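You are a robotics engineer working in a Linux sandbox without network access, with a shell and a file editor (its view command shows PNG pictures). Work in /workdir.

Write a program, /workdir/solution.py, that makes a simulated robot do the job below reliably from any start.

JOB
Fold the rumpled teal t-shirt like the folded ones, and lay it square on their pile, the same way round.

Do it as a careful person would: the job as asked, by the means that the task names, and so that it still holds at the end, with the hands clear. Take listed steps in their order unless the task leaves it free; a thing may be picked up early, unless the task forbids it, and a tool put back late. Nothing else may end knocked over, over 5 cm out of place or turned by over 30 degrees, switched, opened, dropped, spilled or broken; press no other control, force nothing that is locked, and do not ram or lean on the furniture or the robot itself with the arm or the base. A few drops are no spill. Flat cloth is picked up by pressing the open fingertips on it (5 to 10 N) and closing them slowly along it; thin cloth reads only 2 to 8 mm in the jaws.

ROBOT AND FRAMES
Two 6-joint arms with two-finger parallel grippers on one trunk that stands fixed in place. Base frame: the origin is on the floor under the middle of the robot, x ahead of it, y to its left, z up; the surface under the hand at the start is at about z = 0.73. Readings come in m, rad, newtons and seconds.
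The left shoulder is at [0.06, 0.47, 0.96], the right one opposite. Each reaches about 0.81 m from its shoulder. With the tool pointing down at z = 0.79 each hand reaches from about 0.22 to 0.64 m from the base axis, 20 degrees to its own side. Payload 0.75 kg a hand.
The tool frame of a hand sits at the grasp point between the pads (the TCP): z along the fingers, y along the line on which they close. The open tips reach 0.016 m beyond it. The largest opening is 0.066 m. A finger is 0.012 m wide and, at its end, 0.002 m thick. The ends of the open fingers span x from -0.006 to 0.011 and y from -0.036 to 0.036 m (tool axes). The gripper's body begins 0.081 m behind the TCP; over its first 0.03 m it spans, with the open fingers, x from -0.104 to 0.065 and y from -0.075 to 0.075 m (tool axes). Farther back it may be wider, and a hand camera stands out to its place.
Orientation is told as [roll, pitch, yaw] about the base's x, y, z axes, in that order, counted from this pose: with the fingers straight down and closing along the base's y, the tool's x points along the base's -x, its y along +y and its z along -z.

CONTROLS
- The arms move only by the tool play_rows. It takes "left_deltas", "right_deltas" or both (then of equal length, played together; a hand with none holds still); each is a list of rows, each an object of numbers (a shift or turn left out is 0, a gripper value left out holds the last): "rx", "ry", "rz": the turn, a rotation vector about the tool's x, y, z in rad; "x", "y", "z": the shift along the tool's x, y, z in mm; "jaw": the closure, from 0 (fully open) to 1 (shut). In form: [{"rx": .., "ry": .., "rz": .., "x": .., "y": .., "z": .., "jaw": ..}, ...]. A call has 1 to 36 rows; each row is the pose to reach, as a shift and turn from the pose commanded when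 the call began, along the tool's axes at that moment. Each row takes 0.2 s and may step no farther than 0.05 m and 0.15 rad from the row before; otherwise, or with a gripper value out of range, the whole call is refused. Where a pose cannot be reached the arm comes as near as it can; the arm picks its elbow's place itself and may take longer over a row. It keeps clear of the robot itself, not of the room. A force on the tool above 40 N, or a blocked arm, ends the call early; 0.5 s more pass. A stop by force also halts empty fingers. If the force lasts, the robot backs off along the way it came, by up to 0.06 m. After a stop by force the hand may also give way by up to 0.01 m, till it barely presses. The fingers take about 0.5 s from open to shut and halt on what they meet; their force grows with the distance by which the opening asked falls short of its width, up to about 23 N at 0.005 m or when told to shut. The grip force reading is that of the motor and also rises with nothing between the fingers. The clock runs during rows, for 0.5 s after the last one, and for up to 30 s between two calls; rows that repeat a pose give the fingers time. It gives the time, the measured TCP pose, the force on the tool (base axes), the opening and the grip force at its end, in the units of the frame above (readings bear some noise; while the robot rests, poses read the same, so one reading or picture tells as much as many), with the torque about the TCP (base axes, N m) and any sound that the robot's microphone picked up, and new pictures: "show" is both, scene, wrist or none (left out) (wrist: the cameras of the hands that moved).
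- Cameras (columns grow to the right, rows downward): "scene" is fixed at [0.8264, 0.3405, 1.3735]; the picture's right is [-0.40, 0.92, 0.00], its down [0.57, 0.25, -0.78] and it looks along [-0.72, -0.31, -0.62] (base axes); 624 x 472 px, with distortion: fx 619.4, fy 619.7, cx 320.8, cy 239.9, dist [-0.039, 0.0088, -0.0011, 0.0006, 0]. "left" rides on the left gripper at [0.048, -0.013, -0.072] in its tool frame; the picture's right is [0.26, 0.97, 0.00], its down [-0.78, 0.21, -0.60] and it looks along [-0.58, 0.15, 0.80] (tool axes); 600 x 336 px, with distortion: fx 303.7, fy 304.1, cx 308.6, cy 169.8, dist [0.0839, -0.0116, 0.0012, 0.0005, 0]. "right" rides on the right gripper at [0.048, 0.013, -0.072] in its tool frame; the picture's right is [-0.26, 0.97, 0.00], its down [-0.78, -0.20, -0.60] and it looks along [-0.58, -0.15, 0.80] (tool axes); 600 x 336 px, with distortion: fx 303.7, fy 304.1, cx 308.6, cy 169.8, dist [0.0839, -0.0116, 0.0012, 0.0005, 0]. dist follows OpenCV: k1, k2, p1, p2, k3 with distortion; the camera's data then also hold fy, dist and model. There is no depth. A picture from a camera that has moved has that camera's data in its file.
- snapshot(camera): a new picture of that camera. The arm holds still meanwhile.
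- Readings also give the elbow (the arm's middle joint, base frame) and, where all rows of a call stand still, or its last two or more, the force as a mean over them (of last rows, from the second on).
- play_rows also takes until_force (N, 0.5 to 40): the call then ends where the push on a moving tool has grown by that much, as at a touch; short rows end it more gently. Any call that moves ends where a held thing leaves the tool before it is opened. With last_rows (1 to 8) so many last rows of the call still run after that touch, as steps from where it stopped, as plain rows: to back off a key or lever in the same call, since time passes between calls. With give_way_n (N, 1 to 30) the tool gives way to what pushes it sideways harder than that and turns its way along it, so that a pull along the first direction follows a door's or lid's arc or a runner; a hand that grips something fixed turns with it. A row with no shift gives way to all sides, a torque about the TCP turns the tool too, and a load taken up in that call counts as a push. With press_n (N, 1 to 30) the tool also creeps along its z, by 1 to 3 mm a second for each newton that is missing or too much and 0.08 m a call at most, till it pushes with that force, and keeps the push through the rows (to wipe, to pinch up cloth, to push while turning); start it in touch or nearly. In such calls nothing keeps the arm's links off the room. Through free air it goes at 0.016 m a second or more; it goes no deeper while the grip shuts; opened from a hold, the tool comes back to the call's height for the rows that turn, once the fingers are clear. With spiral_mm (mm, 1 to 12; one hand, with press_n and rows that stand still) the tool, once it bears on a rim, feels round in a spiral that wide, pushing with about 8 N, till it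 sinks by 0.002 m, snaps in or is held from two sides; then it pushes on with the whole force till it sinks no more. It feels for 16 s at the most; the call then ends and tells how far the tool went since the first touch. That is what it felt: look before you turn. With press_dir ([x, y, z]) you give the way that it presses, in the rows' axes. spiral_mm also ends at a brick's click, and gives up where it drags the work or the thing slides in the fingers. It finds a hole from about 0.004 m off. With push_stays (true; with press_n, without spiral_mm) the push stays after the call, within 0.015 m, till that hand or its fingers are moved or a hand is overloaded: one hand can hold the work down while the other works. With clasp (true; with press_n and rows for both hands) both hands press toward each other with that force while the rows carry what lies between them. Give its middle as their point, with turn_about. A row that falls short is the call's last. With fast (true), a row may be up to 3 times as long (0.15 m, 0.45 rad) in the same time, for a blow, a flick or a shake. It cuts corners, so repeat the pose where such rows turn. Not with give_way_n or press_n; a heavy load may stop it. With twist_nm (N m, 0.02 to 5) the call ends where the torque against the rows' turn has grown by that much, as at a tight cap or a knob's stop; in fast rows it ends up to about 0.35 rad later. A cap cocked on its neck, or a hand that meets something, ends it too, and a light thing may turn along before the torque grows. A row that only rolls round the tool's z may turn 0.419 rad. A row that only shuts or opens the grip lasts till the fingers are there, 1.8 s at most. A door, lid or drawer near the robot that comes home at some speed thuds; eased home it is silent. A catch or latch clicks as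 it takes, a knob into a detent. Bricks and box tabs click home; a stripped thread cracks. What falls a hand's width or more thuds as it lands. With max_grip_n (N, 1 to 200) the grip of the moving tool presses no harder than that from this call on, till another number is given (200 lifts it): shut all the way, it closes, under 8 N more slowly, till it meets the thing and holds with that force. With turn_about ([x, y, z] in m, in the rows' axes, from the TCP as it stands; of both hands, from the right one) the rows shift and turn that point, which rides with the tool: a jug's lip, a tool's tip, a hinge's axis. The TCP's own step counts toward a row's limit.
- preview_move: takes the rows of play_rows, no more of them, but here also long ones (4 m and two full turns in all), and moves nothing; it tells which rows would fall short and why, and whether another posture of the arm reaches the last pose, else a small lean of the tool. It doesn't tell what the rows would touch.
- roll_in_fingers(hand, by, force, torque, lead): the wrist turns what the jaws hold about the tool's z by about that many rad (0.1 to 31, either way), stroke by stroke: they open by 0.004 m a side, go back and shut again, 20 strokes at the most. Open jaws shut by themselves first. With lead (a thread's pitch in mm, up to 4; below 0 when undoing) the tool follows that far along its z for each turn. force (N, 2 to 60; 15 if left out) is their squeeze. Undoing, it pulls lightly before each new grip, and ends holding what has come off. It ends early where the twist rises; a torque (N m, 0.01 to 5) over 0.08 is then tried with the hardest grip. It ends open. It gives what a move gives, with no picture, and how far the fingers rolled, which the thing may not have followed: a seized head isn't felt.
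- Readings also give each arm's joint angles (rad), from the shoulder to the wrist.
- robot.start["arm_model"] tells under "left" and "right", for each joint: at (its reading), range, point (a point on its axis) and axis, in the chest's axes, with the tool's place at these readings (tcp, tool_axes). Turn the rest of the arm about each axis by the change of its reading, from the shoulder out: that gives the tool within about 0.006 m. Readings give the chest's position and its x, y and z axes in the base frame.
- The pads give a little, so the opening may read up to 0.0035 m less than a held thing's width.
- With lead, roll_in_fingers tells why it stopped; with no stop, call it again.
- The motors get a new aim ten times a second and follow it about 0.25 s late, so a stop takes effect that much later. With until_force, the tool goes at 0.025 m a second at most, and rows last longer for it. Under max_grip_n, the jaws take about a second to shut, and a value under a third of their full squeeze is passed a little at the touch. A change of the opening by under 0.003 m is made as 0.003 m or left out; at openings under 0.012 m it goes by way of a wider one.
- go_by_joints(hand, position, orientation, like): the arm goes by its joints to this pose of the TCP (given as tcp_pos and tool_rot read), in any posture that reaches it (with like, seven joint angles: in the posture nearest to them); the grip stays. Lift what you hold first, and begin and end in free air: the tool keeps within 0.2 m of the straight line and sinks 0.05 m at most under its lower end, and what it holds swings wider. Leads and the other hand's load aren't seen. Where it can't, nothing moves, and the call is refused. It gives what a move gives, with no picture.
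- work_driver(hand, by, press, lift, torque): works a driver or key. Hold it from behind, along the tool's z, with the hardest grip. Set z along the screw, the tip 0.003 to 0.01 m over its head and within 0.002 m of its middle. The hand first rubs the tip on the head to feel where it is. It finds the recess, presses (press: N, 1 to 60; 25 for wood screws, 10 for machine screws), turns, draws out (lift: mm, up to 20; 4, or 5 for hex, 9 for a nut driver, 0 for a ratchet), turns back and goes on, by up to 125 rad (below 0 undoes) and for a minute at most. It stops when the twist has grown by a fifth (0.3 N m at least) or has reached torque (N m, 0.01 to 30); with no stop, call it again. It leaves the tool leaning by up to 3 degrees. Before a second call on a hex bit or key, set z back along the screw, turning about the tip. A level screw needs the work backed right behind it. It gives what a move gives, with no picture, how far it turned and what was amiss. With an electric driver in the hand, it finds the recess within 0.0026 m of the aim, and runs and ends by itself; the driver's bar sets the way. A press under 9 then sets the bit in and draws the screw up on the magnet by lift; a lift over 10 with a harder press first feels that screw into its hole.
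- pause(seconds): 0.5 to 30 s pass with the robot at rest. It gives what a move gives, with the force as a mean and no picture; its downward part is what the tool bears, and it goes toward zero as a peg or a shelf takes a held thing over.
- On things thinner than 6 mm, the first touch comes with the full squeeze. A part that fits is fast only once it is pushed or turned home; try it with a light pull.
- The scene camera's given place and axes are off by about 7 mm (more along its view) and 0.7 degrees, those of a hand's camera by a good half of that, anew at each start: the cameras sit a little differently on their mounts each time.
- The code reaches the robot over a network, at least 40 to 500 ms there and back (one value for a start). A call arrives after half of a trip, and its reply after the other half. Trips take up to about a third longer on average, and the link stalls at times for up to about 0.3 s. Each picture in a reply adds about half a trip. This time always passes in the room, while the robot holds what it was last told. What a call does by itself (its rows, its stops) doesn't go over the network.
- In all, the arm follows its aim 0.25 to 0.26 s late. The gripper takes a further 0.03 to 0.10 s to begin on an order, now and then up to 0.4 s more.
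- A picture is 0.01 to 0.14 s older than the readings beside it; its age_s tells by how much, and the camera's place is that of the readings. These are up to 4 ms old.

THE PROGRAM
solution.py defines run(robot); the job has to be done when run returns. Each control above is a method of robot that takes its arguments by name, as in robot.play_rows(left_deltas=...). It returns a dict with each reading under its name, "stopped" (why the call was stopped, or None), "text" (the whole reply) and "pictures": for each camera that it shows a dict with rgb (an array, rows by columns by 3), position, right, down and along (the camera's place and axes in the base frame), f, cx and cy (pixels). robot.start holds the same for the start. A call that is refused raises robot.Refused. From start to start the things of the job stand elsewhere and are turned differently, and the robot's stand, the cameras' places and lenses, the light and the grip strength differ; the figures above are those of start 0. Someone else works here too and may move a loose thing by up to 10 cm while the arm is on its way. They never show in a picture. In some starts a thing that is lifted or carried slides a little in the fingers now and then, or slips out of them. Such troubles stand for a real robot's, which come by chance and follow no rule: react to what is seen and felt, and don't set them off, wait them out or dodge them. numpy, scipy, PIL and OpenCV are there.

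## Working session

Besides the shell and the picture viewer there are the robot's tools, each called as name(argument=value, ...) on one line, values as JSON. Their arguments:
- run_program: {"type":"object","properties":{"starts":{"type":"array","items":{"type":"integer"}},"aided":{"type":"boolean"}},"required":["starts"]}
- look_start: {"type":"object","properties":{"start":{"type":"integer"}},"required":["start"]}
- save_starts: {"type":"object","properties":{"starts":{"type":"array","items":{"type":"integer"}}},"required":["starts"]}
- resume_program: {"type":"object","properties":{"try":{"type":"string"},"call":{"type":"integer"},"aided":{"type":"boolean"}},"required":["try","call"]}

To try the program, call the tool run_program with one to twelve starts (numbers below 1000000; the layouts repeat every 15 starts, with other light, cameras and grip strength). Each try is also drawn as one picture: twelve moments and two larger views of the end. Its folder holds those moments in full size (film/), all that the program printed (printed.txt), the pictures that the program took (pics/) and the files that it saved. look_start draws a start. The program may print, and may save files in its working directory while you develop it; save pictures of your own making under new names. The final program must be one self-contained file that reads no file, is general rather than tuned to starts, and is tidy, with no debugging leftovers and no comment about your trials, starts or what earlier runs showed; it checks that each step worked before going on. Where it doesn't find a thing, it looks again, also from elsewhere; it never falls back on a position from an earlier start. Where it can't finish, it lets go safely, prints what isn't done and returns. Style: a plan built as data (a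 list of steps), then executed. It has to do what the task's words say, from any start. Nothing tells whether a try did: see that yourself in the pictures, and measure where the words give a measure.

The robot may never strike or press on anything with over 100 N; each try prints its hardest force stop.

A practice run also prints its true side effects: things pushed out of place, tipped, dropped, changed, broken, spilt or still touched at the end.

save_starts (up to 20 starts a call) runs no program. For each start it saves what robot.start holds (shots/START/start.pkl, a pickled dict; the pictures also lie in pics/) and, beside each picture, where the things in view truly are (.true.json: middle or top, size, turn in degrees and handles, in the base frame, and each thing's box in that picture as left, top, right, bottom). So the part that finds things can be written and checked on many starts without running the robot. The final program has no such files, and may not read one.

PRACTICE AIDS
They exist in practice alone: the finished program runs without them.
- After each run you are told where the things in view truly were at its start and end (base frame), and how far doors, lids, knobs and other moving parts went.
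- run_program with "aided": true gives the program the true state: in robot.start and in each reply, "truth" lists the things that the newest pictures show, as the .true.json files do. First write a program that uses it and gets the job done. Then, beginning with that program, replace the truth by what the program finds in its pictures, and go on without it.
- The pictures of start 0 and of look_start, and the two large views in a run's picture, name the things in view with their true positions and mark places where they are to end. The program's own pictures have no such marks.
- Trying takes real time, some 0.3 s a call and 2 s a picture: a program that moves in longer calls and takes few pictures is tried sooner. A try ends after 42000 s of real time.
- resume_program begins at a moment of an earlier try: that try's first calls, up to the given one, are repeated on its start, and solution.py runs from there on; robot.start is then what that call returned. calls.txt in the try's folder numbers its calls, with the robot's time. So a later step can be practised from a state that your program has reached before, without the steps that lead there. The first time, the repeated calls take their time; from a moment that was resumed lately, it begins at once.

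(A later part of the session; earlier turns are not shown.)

```bash
cd /workdir; cat dev/v1.py; cat dev/f0.py; cat src/p3_find.py
```

```text
# mosaics of each look in some runs:  v1.py PREFIX [first look] [count]
exec(open('/workdir/dev/f0.py').read())
def looks(log):
    out=[]; 
    for i,o in enumerate(log):
        if o.get('tag')=='look' and o.get('pictures'):
            if out and all(log[k].get('tag')=='look' for k in range(out[-1][-1],i)): out[-1].append(i)
            else: out.append([i])
    return out
if __name__=='__main__':
    T=[]; lo=int(sys.argv[2]) if len(sys.argv)>2 else 1; cnt=int(sys.argv[3]) if len(sys.argv)>3 else 4; N=int(sys.argv[4]) if len(sys.argv)>4 else 300
    cols=[]
    for r in [r for p in sys.argv[1].split(',') for r in runs(p)]:
        log,arms,views=load(r); L=looks(log)[lo:lo+cnt]; col=[]
        for idx in L:
            V=views(*idx); C=Cloth(V); t=Tile(V,C.middle,0.29,0.735,N,f"{r[14:].replace('start','')} [{idx[0]}]")
            h=C.hem(); F=C.front()
            if h is not None: t.dot(h[[0,-1]],(0,0,255),2)
            if F: t.dot([F.neck,F.hem],(255,0,0),2)
            col.append(t.im)
        cols.append(col+[np.zeros((N,N,3),np.uint8)]*(cnt-len(col)))
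    sheet([c[k] for k in range(cnt) for c in cols],len(cols) if cnt>1 else 3)
import sys,pickle,time,glob,os
exec(''.join(open(f).read() for f in sorted(glob.glob('/workdir/src/p*.py'))))
np.set_printoptions(precision=3,suppress=True,linewidth=170)
MEAN=[np.mean([pickle.load(open(f,'rb'))[k] for f in glob.glob('/workdir/dev/err_*.pkl')],0)*(np.arange(17)<11) for k in (0,1)]
def runs(pre): return sorted(glob.glob('/workdir/runs/'+pre+'*'),key=lambda r:(r[:17],int(r.split('start')[1].split('_')[0])))
def load(run):
    log=pickle.load(open(run+'/log.pkl','rb')); arms=[Arm('left',1),Arm('right',-1)]
    f=f"/workdir/dev/err_{run.split('start')[1].split('_')[0]}.pkl"; E=pickle.load(open(f,'rb')) if os.path.exists(f) else MEAN
    for a,e in zip(arms,E): a.errors=e.copy()
    if os.path.exists(run+'/state.pkl'):
        S=pickle.load(open(run+'/state.pkl','rb'))
        for a,e,f in zip(arms,S['errors'],S['fingers']): a.errors=e; a.fingers=f
    def views(*idx):
        out=[]
        for i in idx:
            o=log[i]
            for a in arms:
                if a.name in (o.get('pictures') or {}):
                    j=i
                    while a.name+'_tcp_pos' not in log[j]: j-=1
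                    a.take_reading(log[j]); v=View(a,o['pictures'][a.name]); v.r,v.g,v.b=np.moveaxis(v.rgb,-1,0); out.append(v)
        return out
    return log,arms,views
class Tile:
    def __init__(s,views,c,half,z=0.735,n=500,label=''):
        for v in views: v.r,v.g,v.b=np.moveaxis(v.rgb,-1,0)
        s.g=Grid(c-half*(1+1j),c+half*(1+1j),2*half/n); s.n=n
        s.im=np.ascontiguousarray(np.stack(mosaic(views,s.g,z,'b','g','r')[:3],-1)[:n,:n][::-1,::-1].astype(np.uint8)); s.text(label)
    def text(s,t,row=0): cv2.putText(s.im,t,(5,18+18*row),0,0.55,(255,255,255),2)
    def px(s,p): i=(p-s.g.low)/s.g.cell; return (int(round(s.n-1-i.imag)),int(round(s.n-1-i.real)))
    def dot(s,p,col=(0,0,255),r=3):
        for q in np.atleast_1d(p): cv2.circle(s.im,s.px(q),r,col,-1)
    def line(s,P,col=(0,0,255),closed=False): cv2.polylines(s.im,[np.array([s.px(p) for p in P])],closed,col,1)
def sheet(tiles,w=3,name='a'):
    t=[getattr(x,'im',x) for x in tiles]
    while len(t)%w: t.append(t[0]*0)
    cv2.imwrite(f'/workdir/viz/{name}.png',np.vstack([np.hstack(t[i:i+w]) for i in range(0,len(t),w)]))
def teal(o):
    t=[t for t in o.get('truth',[]) if 'teal' in t['name']]; return t[0] if t else None
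def box(F): return F.middle+F.collar*(np.array([1,1,-1,-1])*F.length/2+1j*np.array([1,-1,-1,1])*F.width/2)
def state(run): return pickle.load(open(run+'/state.pkl','rb'))


# ---------------------------------------------------------------- finding things

ROOM_GRID = Grid(0.05 - 0.9j, 1.2 + 0.7j, 0.004)
CLOTH_GRID = Grid(0.08 - 0.7j, 1.0 + 0.6j, 0.002)
CLOTH_Z = TABLE_Z + 0.005

# The small t-shirt as it lies flat.
HEM_WIDTH, SHIRT_LENGTH, NECK_TO_PRINT = 0.318, 0.43, 0.146

# A folded shirt: its middle, the direction of its collar, its size and the height of its top.
Folded = namedtuple("Folded", "middle collar width length top")


def corners_of(folded):
    return folded.middle + folded.collar * (np.array([1, 1, -1, -1]) * folded.length
                                            + np.array([1j, -1j, -1j, 1j]) * folded.width) / 2


def beyond(folded, points):
    """How far these points lie outside a folded shirt's box."""
    local = (points - folded.middle) / folded.collar
    return np.maximum(np.abs(local.real) - folded.length / 2, np.abs(local.imag) - folded.width / 2)


def mosaic(views, grid, z, *kinds):
    """Blend of the views' layers on a plane, the nearest and steepest counting most; and the views per cell."""
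    total, weights, count = 0, 0, 0
    for view in views:
        seen, *layers = view.chart(grid, z, *(getattr(view, kind) for kind in kinds))
        weight = seen * (0.002 / view.footprint(grid.points)) ** 3
        total, weights, count = total + weight * np.array(layers), weights + weight, count + seen
    return (*(total / (weights + 1e-9)), count)


def find_table(views):
    """How far each cell of ROOM_GRID lies inside the table's edge.

    The table is where the views' grain agrees, and the wood of the same colour that adjoins it.
    """
    textures = np.array([grain(view)[0] for view in views])
    pairs = np.abs(textures).sum(0) ** 2 - (textures ** 2).sum(0)
    agreement = blur(textures.sum(0) ** 2 - (textures ** 2).sum(0), 6) / (blur(pairs, 6) + 1)
    sure = morph(GRAIN_GRID.sample(np.pad(agreement[2:-2, 2:-2], 2), ROOM_GRID.points) > 0.65, cv2.MORPH_OPEN, 6)
    sure = filled(outline_of(morph(sure, cv2.MORPH_ERODE, 3)), ROOM_GRID.shape)
    if sure.sum() * ROOM_GRID.cell ** 2 < 0.06:
        return None
    wood, blueness, count = mosaic(views, ROOM_GRID, TABLE_Z, "wood", "blueness")
    alike = (wood > 0.7) & (count >= 2) & (blueness < np.median(blueness[sure & (wood > 0.7)]) + 0.11)
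    _, patches = cv2.connectedComponents(morph(alike | sure, cv2.MORPH_OPEN, 6).astype(np.uint8))
    hull = cv2.convexHull(outline_of(patches == np.bincount(patches[sure]).argmax()))
    box = filled(cv2.boxPoints(cv2.minAreaRect(hull)).round().astype(np.int32)[:, None], ROOM_GRID.shape)
    return ROOM_GRID.depth(filled(hull, ROOM_GRID.shape) | morph(box, cv2.MORPH_OPEN, 28))


def spot_pile(views, table):
    """Roughly where the pile's top shirt lies."""
    orange, _ = mosaic(views, ROOM_GRID, TABLE_Z + 0.04, "orange")
    contour = outline_of(morph((orange > 0.5) & (table > -0.08), cv2.MORPH_OPEN, 6))
    if contour is None or cv2.contourArea(contour) * ROOM_GRID.cell ** 2 < 0.01:
        return None
    return ROOM_GRID.points[filled(contour, ROOM_GRID.shape)].mean()


def evenly(points):
    """An outline anticlockwise, smoothed, with a point every 2 mm."""
    if np.sum(points.conj() * np.roll(points, -1)).imag < 0:
        points = points[::-1]
    points = sum(np.roll(points, k) for k in (-1, 0, 1)) / 3
    arc = np.r_[0, np.cumsum(np.abs(np.roll(points, -1) - points))]
    return np.interp(np.arange(0, arc[-1], 0.002), arc, np.r_[points, points[:1]])


def fit_rectangle(points):
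    """Middle, long direction, width and length of the box that most of an outline follows."""
    ways = np.exp(1j * np.radians(np.arange(0, 180, 0.5)))
    local = points * ways.conj()[:, None]
    low, high = (np.percentile([local.real, local.imag], share, axis=2) for share in (8, 92))
    size = high - low
    off = np.minimum(np.abs([local.real, local.imag] - low[..., None]), np.abs([local.real, local.imag] - high[..., None]))
    best = np.argmin(np.where(size[0] >= size[1], np.minimum(off.min(0) ** 2, 0.008 ** 2).sum(1), np.inf))
    return complex(*(low + high)[:, best] / 2) * ways[best], ways[best], size[1, best], size[0, best]


def find_pile(views, near):
    """The pile's top shirt, from views that see it from different sides."""
    grid = Grid(near - 0.22 - 0.22j, near + 0.22 + 0.22j, 0.002)

    def agreement(z):
        charts = [view.chart(grid, z, view.orange) for view in views]
        count, hits = sum(seen for seen, _ in charts), sum(seen * orange for seen, orange in charts)
        return ((hits > count - 0.5) & (count >= 2)).sum() / (((hits > 0.5) & (count >= 2)).sum() + 1)

    z = max(TABLE_Z + np.arange(0.01, 0.12, 0.004), key=agreement)
    orange, shade, count = mosaic(views, grid, z, "orange", "shade")
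    mask = morph(orange > 0.6, cv2.MORPH_OPEN, 2)
    contour = outline_of(mask)
    if contour is None or len(contour) < 200 or (grid.sample(count, grid.place_of(contour)) < 1).mean() > 0.03:
        return None
    outline = evenly(grid.place_of(contour))
    middle, way, width, length = fit_rectangle(outline)
    inside = morph(mask, cv2.MORPH_ERODE, 3)
    lines = np.abs(blur(shade, 0.8) - blur(shade, 2.5))
    local = (grid.points - middle) / way
    ends = [lines[inside & (np.abs(local.imag) < 0.06) & (np.abs(sign * local.real - length / 2 + 0.035) < 0.03)].mean()
            for sign in (1, -1)]
    if not (0.12 < width < length < 0.3 and max(ends) > 1.3 * min(ends)):
        return None
    way = way if ends[0] > ends[1] else -way
    along = ((outline - middle) / way).real
    return Folded(middle + way * (along.max() - length / 2) / 2, way, width, along.max() + length / 2, z + 0.011)


class Cloth:
    """The teal shirt as it lies: its outline, and the print if that shows."""

    def __init__(self, views, z=CLOTH_Z):
        grid, self.z = CLOTH_GRID, z
        teal, yellow, shade, count = mosaic(views, grid, z, "teal", "yellow", "shade")
        body = morph(teal > 0.7, cv2.MORPH_OPEN, 1)
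        emblem = (yellow > 0.5) & morph(body, cv2.MORPH_CLOSE, 22)
        contour = outline_of(morph(body | emblem | (teal + yellow > 0.7) & morph(emblem, cv2.MORPH_DILATE, 2),
                                   cv2.MORPH_CLOSE, 1))
        self.mask = filled(contour, grid.shape)
        self.area = self.mask.sum() * grid.cell ** 2
        self.whole = self.area > 0.008 and (count[morph(self.mask, cv2.MORPH_DILATE, 3)] == 0).sum() < 25
        if self.area == 0:
            return
        self.middle = grid.points[self.mask].mean()
        self.depth = grid.depth(self.mask)
        self.outline = evenly(grid.place_of(contour))
        self.plain = plain = morph(self.mask & ~morph(emblem, cv2.MORPH_DILATE, 2), cv2.MORPH_ERODE, 2)
        self.creases = plain * (blur(shade * plain, 3) / (blur(plain, 3) + 1e-3)
                                - blur(shade * plain, 0.7) / (blur(plain, 0.7) + 1e-3))
        disc = morph(emblem & self.mask, cv2.MORPH_OPEN, 8)
        self.emblem = grid.points[disc].mean() if disc.sum() * grid.cell ** 2 > 0.0012 else None

    def inside(self, points):
        return CLOTH_GRID.sample(self.depth, points)

    def has_moved(self, views):
        """Whether these views show bare table where the cloth lay."""
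        wood, yellow, _ = mosaic(views, CLOTH_GRID, self.z, "wood", "yellow")
        return morph((wood > 0.8) & (yellow < 0.2) & (self.depth > 0.01) & self.plain, cv2.MORPH_OPEN, 3).sum() > 80

    def tips(self, inset, held=()):
        """Two points just inside the ends of the cloth's longest extent, by preference not those last held."""
        spans = np.abs(self.outline[:, None] - self.outline)
        pairs = self.outline[np.argwhere(spans == maximum_filter(spans, 41, mode="wrap"))]
        same = (np.abs(pairs[..., None] - np.asarray(held)) < 0.08).any(-1).all(-1)
        cells = CLOTH_GRID.points[self.mask]
        return [tip + inset * unit(cells[np.abs(cells - tip) < 0.04].mean() - tip)
                for tip in pairs[np.argmax(np.abs(pairs[:, 0] - pairs[:, 1]) - 0.12 * same)]]

    def corners(self, span=15):
        """Indices of the outline's outward corners, and the angles it turns by there."""
        line = self.outline
        bend = np.angle((np.roll(line, -span) - line) / (line - np.roll(line, span)))
        peak = np.max([np.roll(bend, k) for k in range(-span // 2, span // 2 + 1)], 0)
        found = np.flatnonzero((bend == peak) & (bend > 0.7))
        return found, bend[found]

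    def hem(self):
        """The stretch of the outline, corner to corner, that is the hem; None if it does not show."""
        line, best = self.outline, (1.0, None)
        corners, _ = self.corners()
        for first in corners:
            for last in corners:
                edge = np.roll(line, -first)[:(last - first) % len(line) + 1]
                chord = edge[-1] - edge[0]
                if not -0.045 < abs(chord) - HEM_WIDTH < 0.03:
                    continue
                way = unit(chord)
                bow = np.abs(((edge - edge[0]) / way).imag).max()
                behind = edge[0] + chord * np.linspace(0.1, 0.9, 17)[:, None] + 1j * way * np.linspace(0.025, 0.12, 8)
                sides = [np.roll(line, -index)[step * 25] - line[index] for index, step in ((first, -1), (last, 1))]
                skew = max(abs(np.angle(side / (1j * way))) for side in sides)
                stitches = CLOTH_GRID.sample(self.creases, edge[10:-10, None] + 1j * way * np.arange(0.012, 0.03, 0.001))
                doubt = (((abs(chord) - HEM_WIDTH) / 0.06) ** 2 + (bow / 0.04) ** 2 + (skew / 0.9) ** 2
                         + 5 * (self.inside(behind) < 0).mean() + 0.5 * (stitches.mean(0).max() < 0.008))
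                if doubt < best[0]:
                    best = (doubt, edge)
        return best[1]

    def reach(self, points, way, limit=0.4):
        """How far the cloth goes on from each of these points in one direction."""
        steps = np.arange(0, limit, 0.001)
        outside = self.inside(np.asarray(points)[..., None] + np.asarray(way)[..., None] * steps) < 0
        return np.where(outside.any(-1), steps[outside.argmax(-1)], limit)

    def folded(self, top):
        """The shirt's box where it lies folded with the print on top, else None."""
        middle, way, width, length = fit_rectangle(self.outline)
        if self.emblem is None or length > 0.3 or self.area < 0.8 * width * length:
            return None
        way = max((way * 1j ** k for k in range(4)), key=lambda way: ((middle - self.emblem) / way).real)
        local = (self.outline - middle) / way
        crest, neck = np.percentile(local.real, 8), local.real[np.abs(local.imag) < 0.07].max()
        right, left = np.percentile(local.imag, (8, 92))
        return Folded(middle + way * complex(crest + neck, right + left) / 2, way, left - right, neck - crest, top)

    def front(self):
        """The shirt's frame where it lies face up from hem to neck, else None."""
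        if self.emblem is None:
            return None
        ways = np.exp(1j * np.radians(np.arange(0, 360, 2.0)))[:, None]
        starts = self.emblem + 1j * ways * np.linspace(-0.05, 0.05, 11)
        above, below = self.reach(starts, ways), self.reach(starts, -ways)
        misfit = (np.abs(above - NECK_TO_PRINT).mean(1) + np.abs(below - SHIRT_LENGTH + NECK_TO_PRINT).mean(1)
                  + 3 * below.std(1))
        if misfit.min() > 0.06:
            return None
        way = ways[misfit.argmin(), 0]
        across = np.arange(-0.09, 0.0905, 0.002)
        top = self.reach(self.emblem + 1j * way * across, way)
        notch, first, last = max((np.mean(np.linspace(top[i], top[j], j - i + 1) - top[i:j + 1]), i, j)
                                 for i in range(len(top)) for j in range(i + 35, min(i + 66, len(top)))
                                 if abs(across[i] + across[j]) < 0.07)
        horns = self.emblem + way * (top[[first, last]] + 1j * across[[first, last]])
        hem = self.emblem - way * np.median(below[misfit.argmin()])
        if notch < 0.003 or abs(abs(horns.mean() - hem) - SHIRT_LENGTH) > 0.025:
            return None
        return Front(self, horns.mean())


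class Front:
    """A shirt lying face up. Its frame has the hem at 0, x toward the neck and y to the left.

    The x axis runs through the neck, parallel to the sides that are folded, or else to the seams.
    """

    def __init__(self, cloth, neck):
        self.cloth, self.neck = cloth, neck
        self.set_way(unit(neck - cloth.emblem))
        for _ in range(2):
            self.open = [side for side in (1, -1) if np.median(self.edge(side, 0.2).imag * side) > 0.13]
            folded = [side for side in (1, -1) if side not in self.open]
            edges = [self.edge(side, 0.34 if folded else 0.2) for side in folded or self.open]
            slopes = [np.median(np.angle(edge[12:] - edge[:-12])) for edge in edges]
            self.set_way(self.way * np.exp(1j * np.clip(np.mean(slopes), -0.15, 0.15)))

    def set_way(self, way):
        start = self.neck - way * NECK_TO_PRINT
        self.way, self.length = way, NECK_TO_PRINT + np.median(self.cloth.reach(start + 1j * way * np.linspace(-0.05, 0.05, 11), -way))

    def place(self, local):
        return self.neck + self.way * (local - self.length)

    def edge(self, side, up_to):
        """One side's edge from the hem up, in the shirt's frame."""
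        rows = np.linspace(0.025, up_to, 30)
        return rows + 1j * side * self.cloth.reach(self.place(rows), side * 1j * self.way)

    def half_width(self, side):
        return np.median(side * self.edge(side, 0.34).imag)

    def unevenness(self, side):
        """The most that one side sticks out of its line or falls short of it."""
        local = (self.cloth.outline - self.place(0)) / self.way
        half = self.half_width(side)
        return max((side * local.imag).max() - half, 0.7 * (half - (side * self.edge(side, 0.34).imag).min()))

    def ends(self, offset, inset=0.02):
        """The points just inside hem and shoulder on a line beside the middle."""
        starts = self.place(np.array([0.1, self.length - 0.1]) + 1j * offset)
        ways = np.array([-self.way, self.way])
        return starts + ways * (np.minimum(self.cloth.reach(starts, ways), [0.12, 0.095]) - inset)
```

```bash
cd /workdir; python3 dev/v1.py 018 1 5 300
```

```text
Traceback (most recent call last):
  File "/workdir/dev/v1.py", line 19, in <module>
    if F: t.dot([F.neck,F.hem],(255,0,0),2)
                        ^^^^^
AttributeError: 'Front' object has no attribute 'hem'
```

View /workdir/viz/a.png

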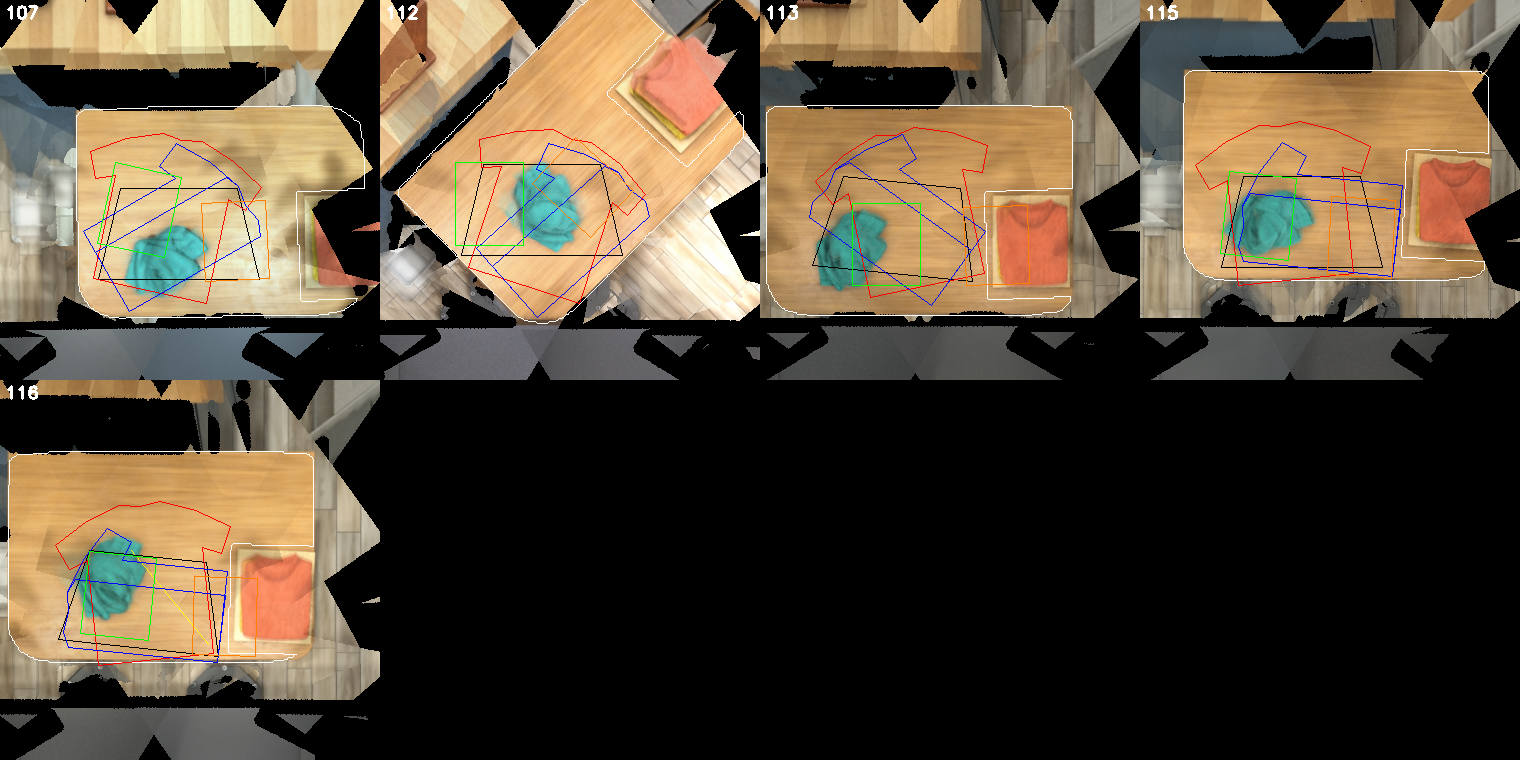

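```bash
cd /workdir; sed -i 's/t.dot(\[F.neck,F.hem\]/t.dot([F.neck,F.place(0)]/' dev/v1.py; python3 dev/v1.py 018 1 5 300
```

```text
(no output)
```

View /workdir/viz/a.png

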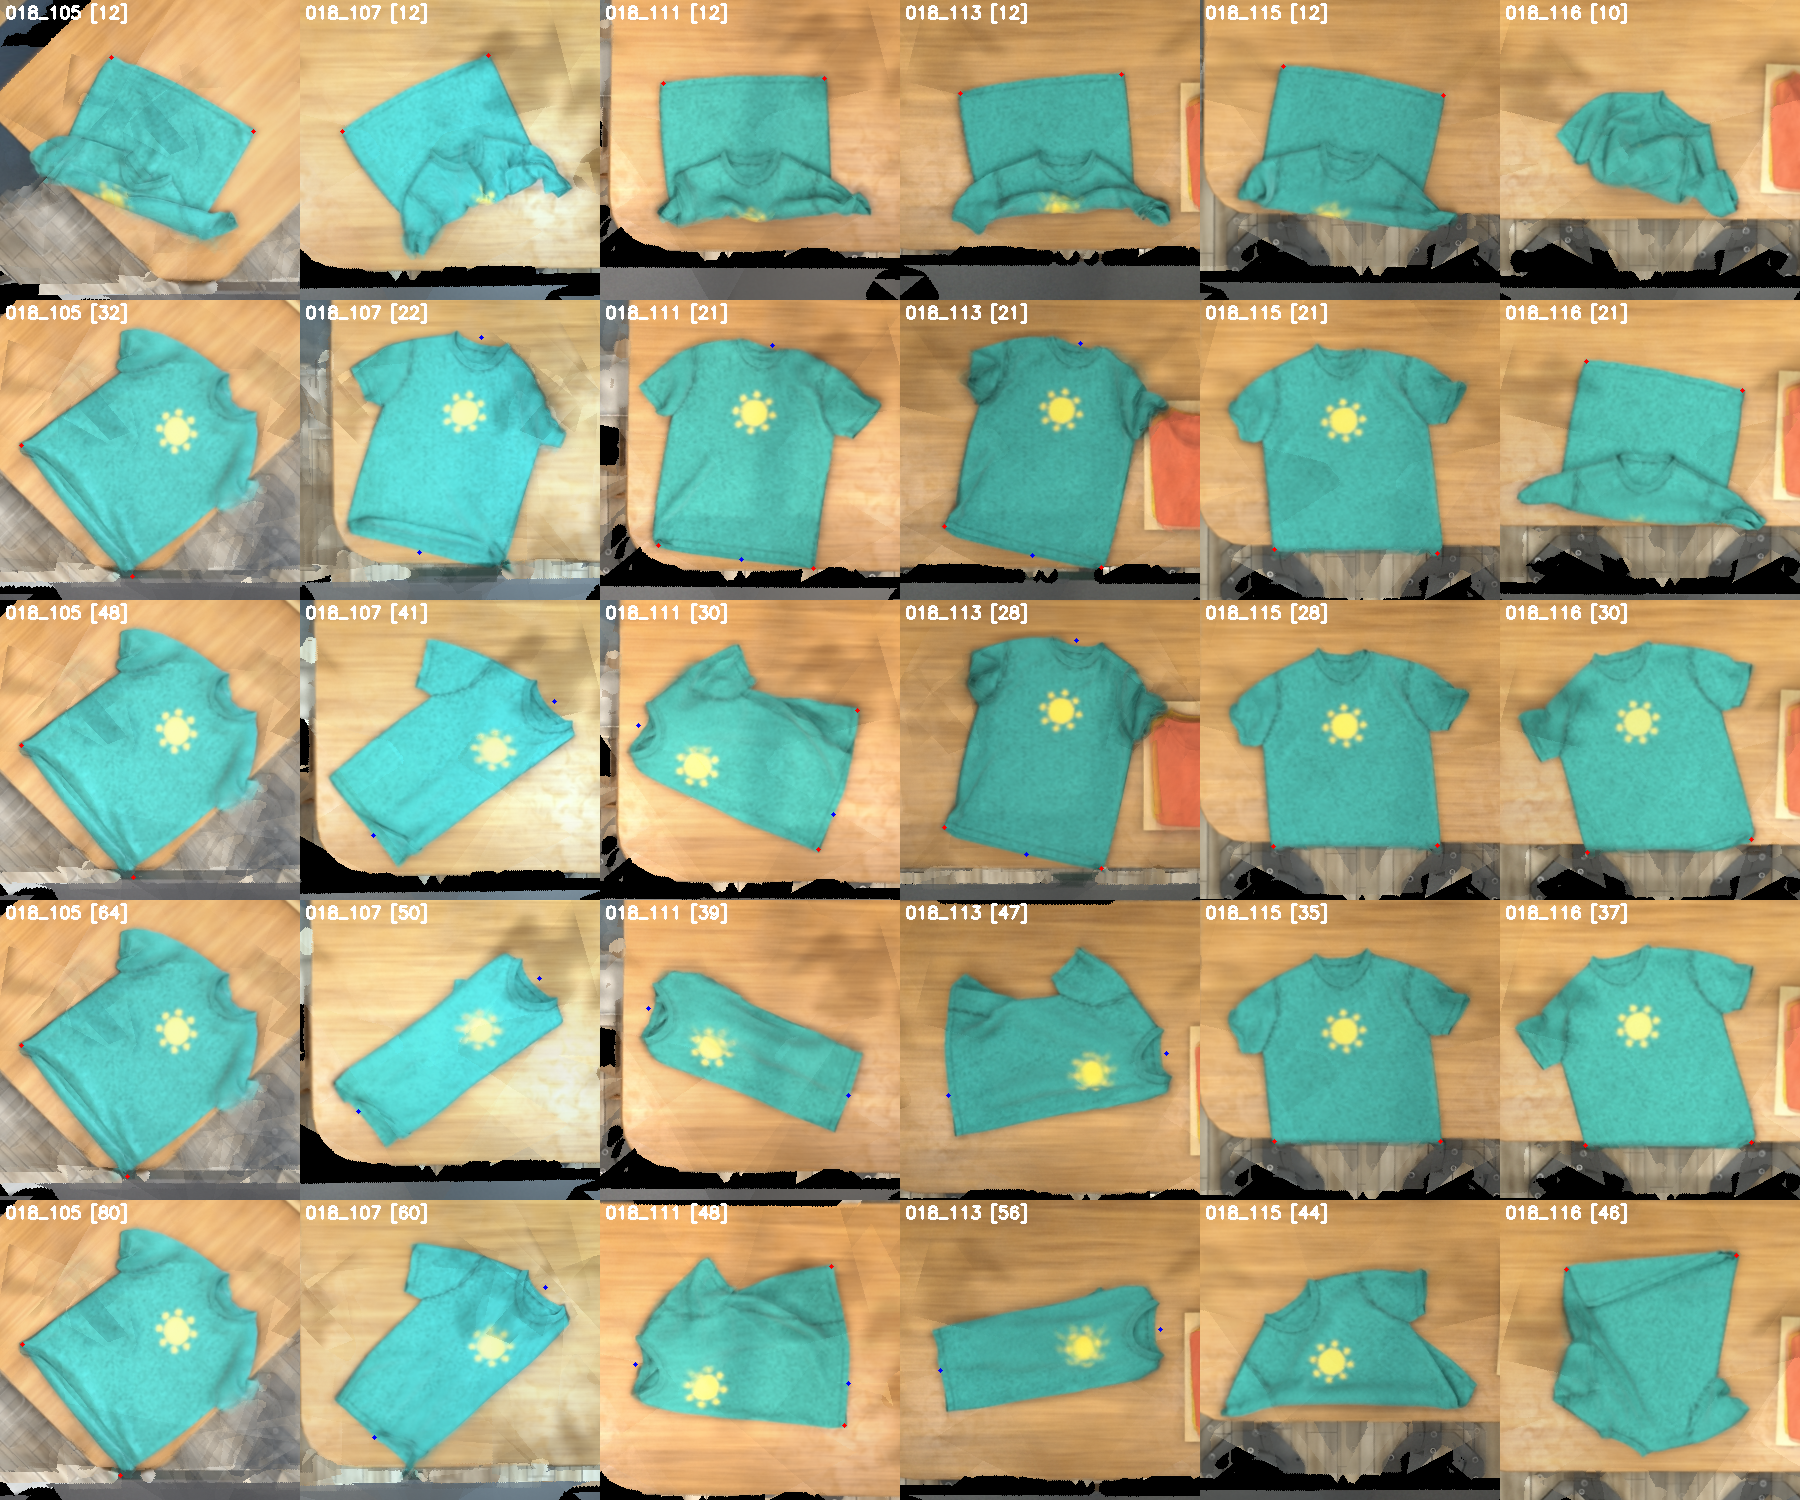

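```bash
cd /workdir; python3 dev/v1.py 018_start107,018_start111,018_start113,018_start116 6 4 380; cat src/p4_plan.py
```

```text
# ---------------------------------------------------------------- choosing poses

# Postures for looking, the same for both hands but mirrored: x, y, z, yaw, pitch, roll.
OVERVIEWS = [(0.48, 0.14, 1.15, 0.6, -0.6, -0.6), (0.4, 0.3, 1.2, 0.4, -0.4, -0.4), (0.28, 0.29, 1.2, 0.7, -0.7, -0.3)]
SURVEY = [(0.3, 0.27, 1.15, 1.8, -0.8, -0.5), (0.53, 0.24, 1.05, 1.8, -0.8, 0.5), (0.38, 0.15, 1.25, 0.8, -0.5, -0.6),
          *OVERVIEWS, (0.41, 0.13, 0.98, -0.5, -0.4, -0.6), (0.5, 0.2, 0.98, -1.0, -0.3, 0.5),
          (0.57, 0.25, 0.98, -2.3, -0.1, 0.4), (0.54, 0.13, 0.98, -2.7, -0.2, 0.3), (0.54, 0.29, 0.98, -2.6, 0.1, 0.0),
          (0.37, 0.13, 1.25, -2.7, -0.9, 0.5), (0.29, 0.22, 1.15, 2.4, -0.8, -0.6)]


def posture(arm, x, y, z, yaw, pitch, roll):
    return Pose(np.array([x, y * arm.side, z]), tool_axes(yaw * arm.side, pitch, roll * arm.side))


def vantage(sample, points, z, earlier):
    """A pose from which the camera of a sample view sees these points whole, sharply and from a new side."""
    arm, random = sample.arm, np.random.default_rng(len(earlier))
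    yaw, pitch, roll, distance, across, down = random.uniform(
        (-np.pi, -1.0, -0.7, 0.25, -0.25, -0.25), (np.pi, 0.6, 0.7, 0.6, 0.25, 0.05), (30000, 6)).T
    axes = tool_axes(yaw, pitch, roll)
    camera = axes @ sample.mount.axes
    sight = np.einsum("nij,nj->ni", camera, at(across + 1j * down, 1.0))
    origin = at(points.mean(), z) - distance[:, None] * sight
    position = origin - axes @ sample.mount.position
    free = np.pad(~arm.fingers[1:-1, 1:-1], 1).astype(np.uint8)
    margin = cv2.remap(cv2.distanceTransform(free, cv2.DIST_L2, 3),
                       sample.pixels_of((at(points, z) - origin[:, None]) @ camera), None, cv2.INTER_NEAREST)
    slant = flat(sight) / -sight[:, 2]
    cost = (arm.strain(position, axes, 0.88) + excess((0.97 - position[:, 2]) / 0.02) + excess((position[:, 0] - 0.72) / 0.03)
            + excess(-position[:, 1] * arm.side / 0.03) + excess((18 - margin) / 6).sum(1)
            + 5 * distance + np.abs(slant) ** 2 + 0.03 * ((arm.solve(position, axes)[0] - arm.angles) ** 2).sum(1))
    for view in earlier:
        ray = at(points.mean(), z) - view.camera().position
        cost += 4 * np.exp(-np.abs(slant - flat(ray) / -ray[2]) ** 2 / 0.4 ** 2)
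    return Pose(position[cost.argmin()], axes[cost.argmin()])


# Fingertips with cloth between them: their middle and height, the line from the right hand to the left,
# how far apart they are, and how far the fingers had best lean ahead, square to that line.
Hold = namedtuple("Hold", "middle z line span lean", defaults=(0.0, 0.0))


def tip_of(arm, hold):
    return at(hold.middle + arm.side * hold.line * hold.span / 2, hold.z)


def pinches(first, second):
    """The two ways of taking a pair of points, one with each hand."""
    return [Hold((first + second) / 2, TABLE_Z, sign * unit(first - second), np.abs(first - second)) for sign in (1, -1)]


class Leans:
    """Attitudes that a hand may take on a line of cloth, and what it costs to pinch in one and twist to another.

    The hand can pinch where its fingertips are nearly level. `care` tells how much twisting the cloth matters,
    `stride` how far a joint may turn from one hold to the next.
    """

    def __init__(self, yaws, pitches, rolls, care, stride):
        self.stride = stride
        yaw, pitch, self.roll = (part.ravel() for part in np.meshgrid(yaws, pitches, rolls))
        self.axes = tool_axes(yaw, pitch, self.roll)
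        self.level = np.flatnonzero((np.abs(self.roll) < np.where(np.hypot(yaw, pitch) < 0.35, 0.31, 0.01))
                                    & (np.abs(pitch) < 0.8) & (care * np.abs(yaw) < 2))
        self.awkward = (care * yaw ** 2 + pitch ** 2 + excess((np.abs(pitch) - 0.6) / 0.1) + 90 * self.roll ** 2)[self.level]
        self.twist = care * (1 - self.axes[self.level, 0] @ self.axes[:, 0].T)


ROUGH = Leans([0.0], np.linspace(-0.9, 0.9, 13), np.linspace(-1.4, 1.4, 9), 6, 3.0)
WRY = Leans(np.linspace(-0.3, 0.3, 3), np.linspace(-0.75, 0.75, 11), np.linspace(-0.3, 0.3, 5), 6, 3.0)
FINE = Leans(np.linspace(-0.9, 0.9, 13), np.linspace(-0.9, 0.9, 13), np.linspace(-1.5, 1.5, 21), 6, 1.2)
LOOSE = Leans(np.linspace(-1.5, 1.5, 13), np.linspace(-0.9, 0.9, 13), np.linspace(-1.5, 1.5, 11), 0.4, 1.5)


def crowding(arm, hold, axes):
    """Grows from 0 as the gripper's body nears the plane halfway to the other hand."""
    span = np.asarray(hold.span)[..., None]
    inward = -arm.side * flat(gripper_body(-FINGERTIP * axes[..., 2], axes)) / np.asarray(hold.line)[..., None, None]
    return (span > 0) * excess((inward.real.max(-1) + 0.014 - span / 2) / 0.005)


def route(arm, holds, leans):
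    """How hard it is to pinch at the first hold and go through the others, and the hand's axes at each.

    The fields of the holds may be arrays, to weigh many moves at once.
    """
    totals, attitudes = [], []
    for facing in (1, -1):
        total, chosen, angles = 0, [], []
        for hold in holds:
            axes = ((tool_axes(np.angle(facing * hold.line)) @ FINGERS_DOWN)[..., None, :, :]
                    @ (leans.axes if chosen else leans.axes[leans.level]))
            tip = tip_of(arm, hold)[..., None, :]
            cost = 3 * arm.strain(tip - FINGERTIP * axes[..., 2], axes) + 3 * crowding(arm, hold, axes)
            if chosen:
                cost = (cost + 0.25 * (facing * leans.roll + np.asarray(hold.lean)[..., None]) ** 2)[..., None, :] + leans.twist
                axes = np.take_along_axis(axes, cost.argmin(-1)[..., None, None], -3)
                total = total + cost.min(-1)
            else:
                total = cost + leans.awkward
            chosen.append(axes)
            angles.append(arm.solve(tip - FINGERTIP * axes[..., 2], axes)[0])
        totals.append(total + 10 * excess(np.abs(np.diff(angles, axis=0)) - leans.stride).sum((0, -1)))
        attitudes.append(np.stack(chosen, -3))
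    totals, attitudes = np.concatenate(totals, -1), np.concatenate(attitudes, -4)
    return totals.min(-1), np.take_along_axis(attitudes, totals.argmin(-1)[..., None, None, None, None], -4)[..., 0, :, :, :]


def effort(arms, holds, leans=ROUGH):
    """A rough measure of how hard these moves are; the hands should not cross."""
    return sum(route(arm, holds, leans)[0] for arm in arms) + (len(arms) > 1) * excess((-holds[0].line.imag - 0.2) / 0.15)


def gap(poses):
    """The least distance between the middle lines of the two arms."""
    lines = []
    for arm, pose in poses.items():
        joints = arm.links(arm.solve(*pose)[0])[0]
        lines.append(np.r_[np.linspace(joints[2], joints[4], 7), np.linspace(joints[4], pose.position, 5)])
    return np.linalg.norm(lines[0][:, None] - lines[1], axis=-1).min() if len(lines) > 1 else np.inf


Move = namedtuple("Move", "cost holds poses")


def plan_move(arms, holds, leans=FINE):
    """The poses of the hands at each hold."""
    cost, poses = 0, [{} for _ in holds]
    for arm in arms:
        own, attitudes = route(arm, holds, leans)
        for hold, axes, stop in zip(holds, attitudes, poses):
            stop[arm] = Pose(tip_of(arm, hold) - FINGERTIP * axes[:, 2], axes)
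        cost += own
    return Move(cost + sum(excess((0.135 - gap(stop)) / 0.01) for stop in poses), holds, poses)


def swing_between(first, last):
    """The angle from one line of the hands to another, the way round that does not cross the arms."""
    return np.angle(last / 1j) - np.angle(first / 1j)


def lifting(pinch, hang, swing, clear):
    """Holds that take the cloth straight up by `clear` and then round to where it hangs."""
    count = max(3, int(np.ceil(abs(swing) / 0.45)))
    return [Hold(pinch.middle + share * (hang.middle - pinch.middle), pinch.z + max(np.sqrt(share) * (hang.z - pinch.z), clear),
                 pinch.line * np.exp(1j * share * swing), pinch.span + share * (hang.span - pinch.span), share * hang.lean)
            for share in np.arange(count) / count]


# How cloth is laid down by dragging it: the span of the hands; their way, as distance still to go and
# height; the outline that the cloth will have, as distance behind the hands + i * place along their line;
# and how far it is first lifted straight up.
Drape = namedtuple("Drape", "span way outline clear", defaults=(0.06,))


def drape_holds(drape, middle, line, trail, floor=TABLE_Z):
    return [Hold(middle - 1j * line * trail * behind, floor + height, line, drape.span, 0.5 * trail)
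            for behind, height in drape.way]


def plan_drape(arms, room, pinch, drape, trail, afterwards, leans=FINE):
    """The best move that takes the cloth at the pinch and lays it down again within the room.

    The cloth comes to lie ahead of the hands' line if `trail` is 1 and behind it if -1. `afterwards` tells how
    hard the next step would be, given a function that places points of the drape's outline on the table.
    """
    middles = ROOM_GRID.points[::4, ::4][room[::4, ::4] > 0]
    middles, lines = (part.ravel() for part in np.meshgrid(middles, 1j * np.exp(1j * np.radians(np.arange(-96, 97, 6)))))

    def place(local):
        return middles + lines * (local.imag - 1j * trail * local.real)

    margin = ROOM_GRID.sample(room, place(drape.outline[:, None]))
    cost = (excess((0.015 - margin) / 0.012) + 0.15 * excess(1 - margin / 0.06)).sum(0)
    cost += 0.3 * swing_between(pinch.line, lines) ** 2
    stretch = sum(excess((np.linalg.norm(tip_of(arm, hold) - arm.shoulder, axis=-1) - 0.72) / 0.03)
                  for hold in drape_holds(drape, middles, lines, trail) for arm in arms)
    best = np.argsort(cost + stretch)[:1600]
    best = np.r_[best[:100], best[100::3]]
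    middles, lines, cost = middles[best], lines[best], cost[best]
    cost = cost + afterwards(place)
    holds = drape_holds(drape, middles, lines, trail)
    rough = cost + effort(arms, [pinch._replace(line=pinch.line + 0 * lines) if leans is FINE else holds[-1]] + holds)
    moves = []
    for k in np.argsort(rough)[:8]:
        holds = drape_holds(drape, middles[k], lines[k], trail)
        move = plan_move(arms, [pinch] + lifting(pinch, holds[0], swing_between(pinch.line, lines[k]), drape.clear) + holds, leans)
        moves.append(move._replace(cost=move.cost + cost[k]))
    return min(moves, key=lambda move: move.cost)


def poking(arm, points, z, inward):
    """A move in one attitude that sets the end of the shut fingers on each point; they lean toward `inward`."""
    axes = tool_axes(*(part.ravel() for part in np.meshgrid(
        np.linspace(-np.pi, np.pi, 48, endpoint=False), np.linspace(-1.1, 1.1, 23), np.linspace(-1.1, 1.1, 23))))
    ends = np.array([(-0.006, 0.0, FINGERTIP), (0.011, 0.0, FINGERTIP)]) @ np.swapaxes(axes, -1, -2)
    end = np.take_along_axis(ends, ends[..., 2].argmin(-1)[:, None, None], 1)[:, 0]
    lean = (flat(axes[..., 2]) / inward).real / -axes[:, 2, 2]
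    way = at(np.linspace(points[0], points[-1], 4), z)[:, None] - end
    angles = arm.solve(way, axes)[0]
    cost = (arm.strain(way, axes).sum(0) + excess((0.45 - lean) / 0.05) + 3 * (1 + axes[:, 2, 2])
            + 0.5 * (flat(axes[..., 0]) / inward).real ** 2 + 0.02 * ((angles[0] - arm.angles) ** 2).sum(1)
            + 10 * excess(np.abs(np.diff(angles, axis=0)) - 1).sum((0, 2)))
    best = cost.argmin()
    return Move(cost[best], points, [{arm: Pose(at(point, z) - end[best], axes[best])} for point in points])
```

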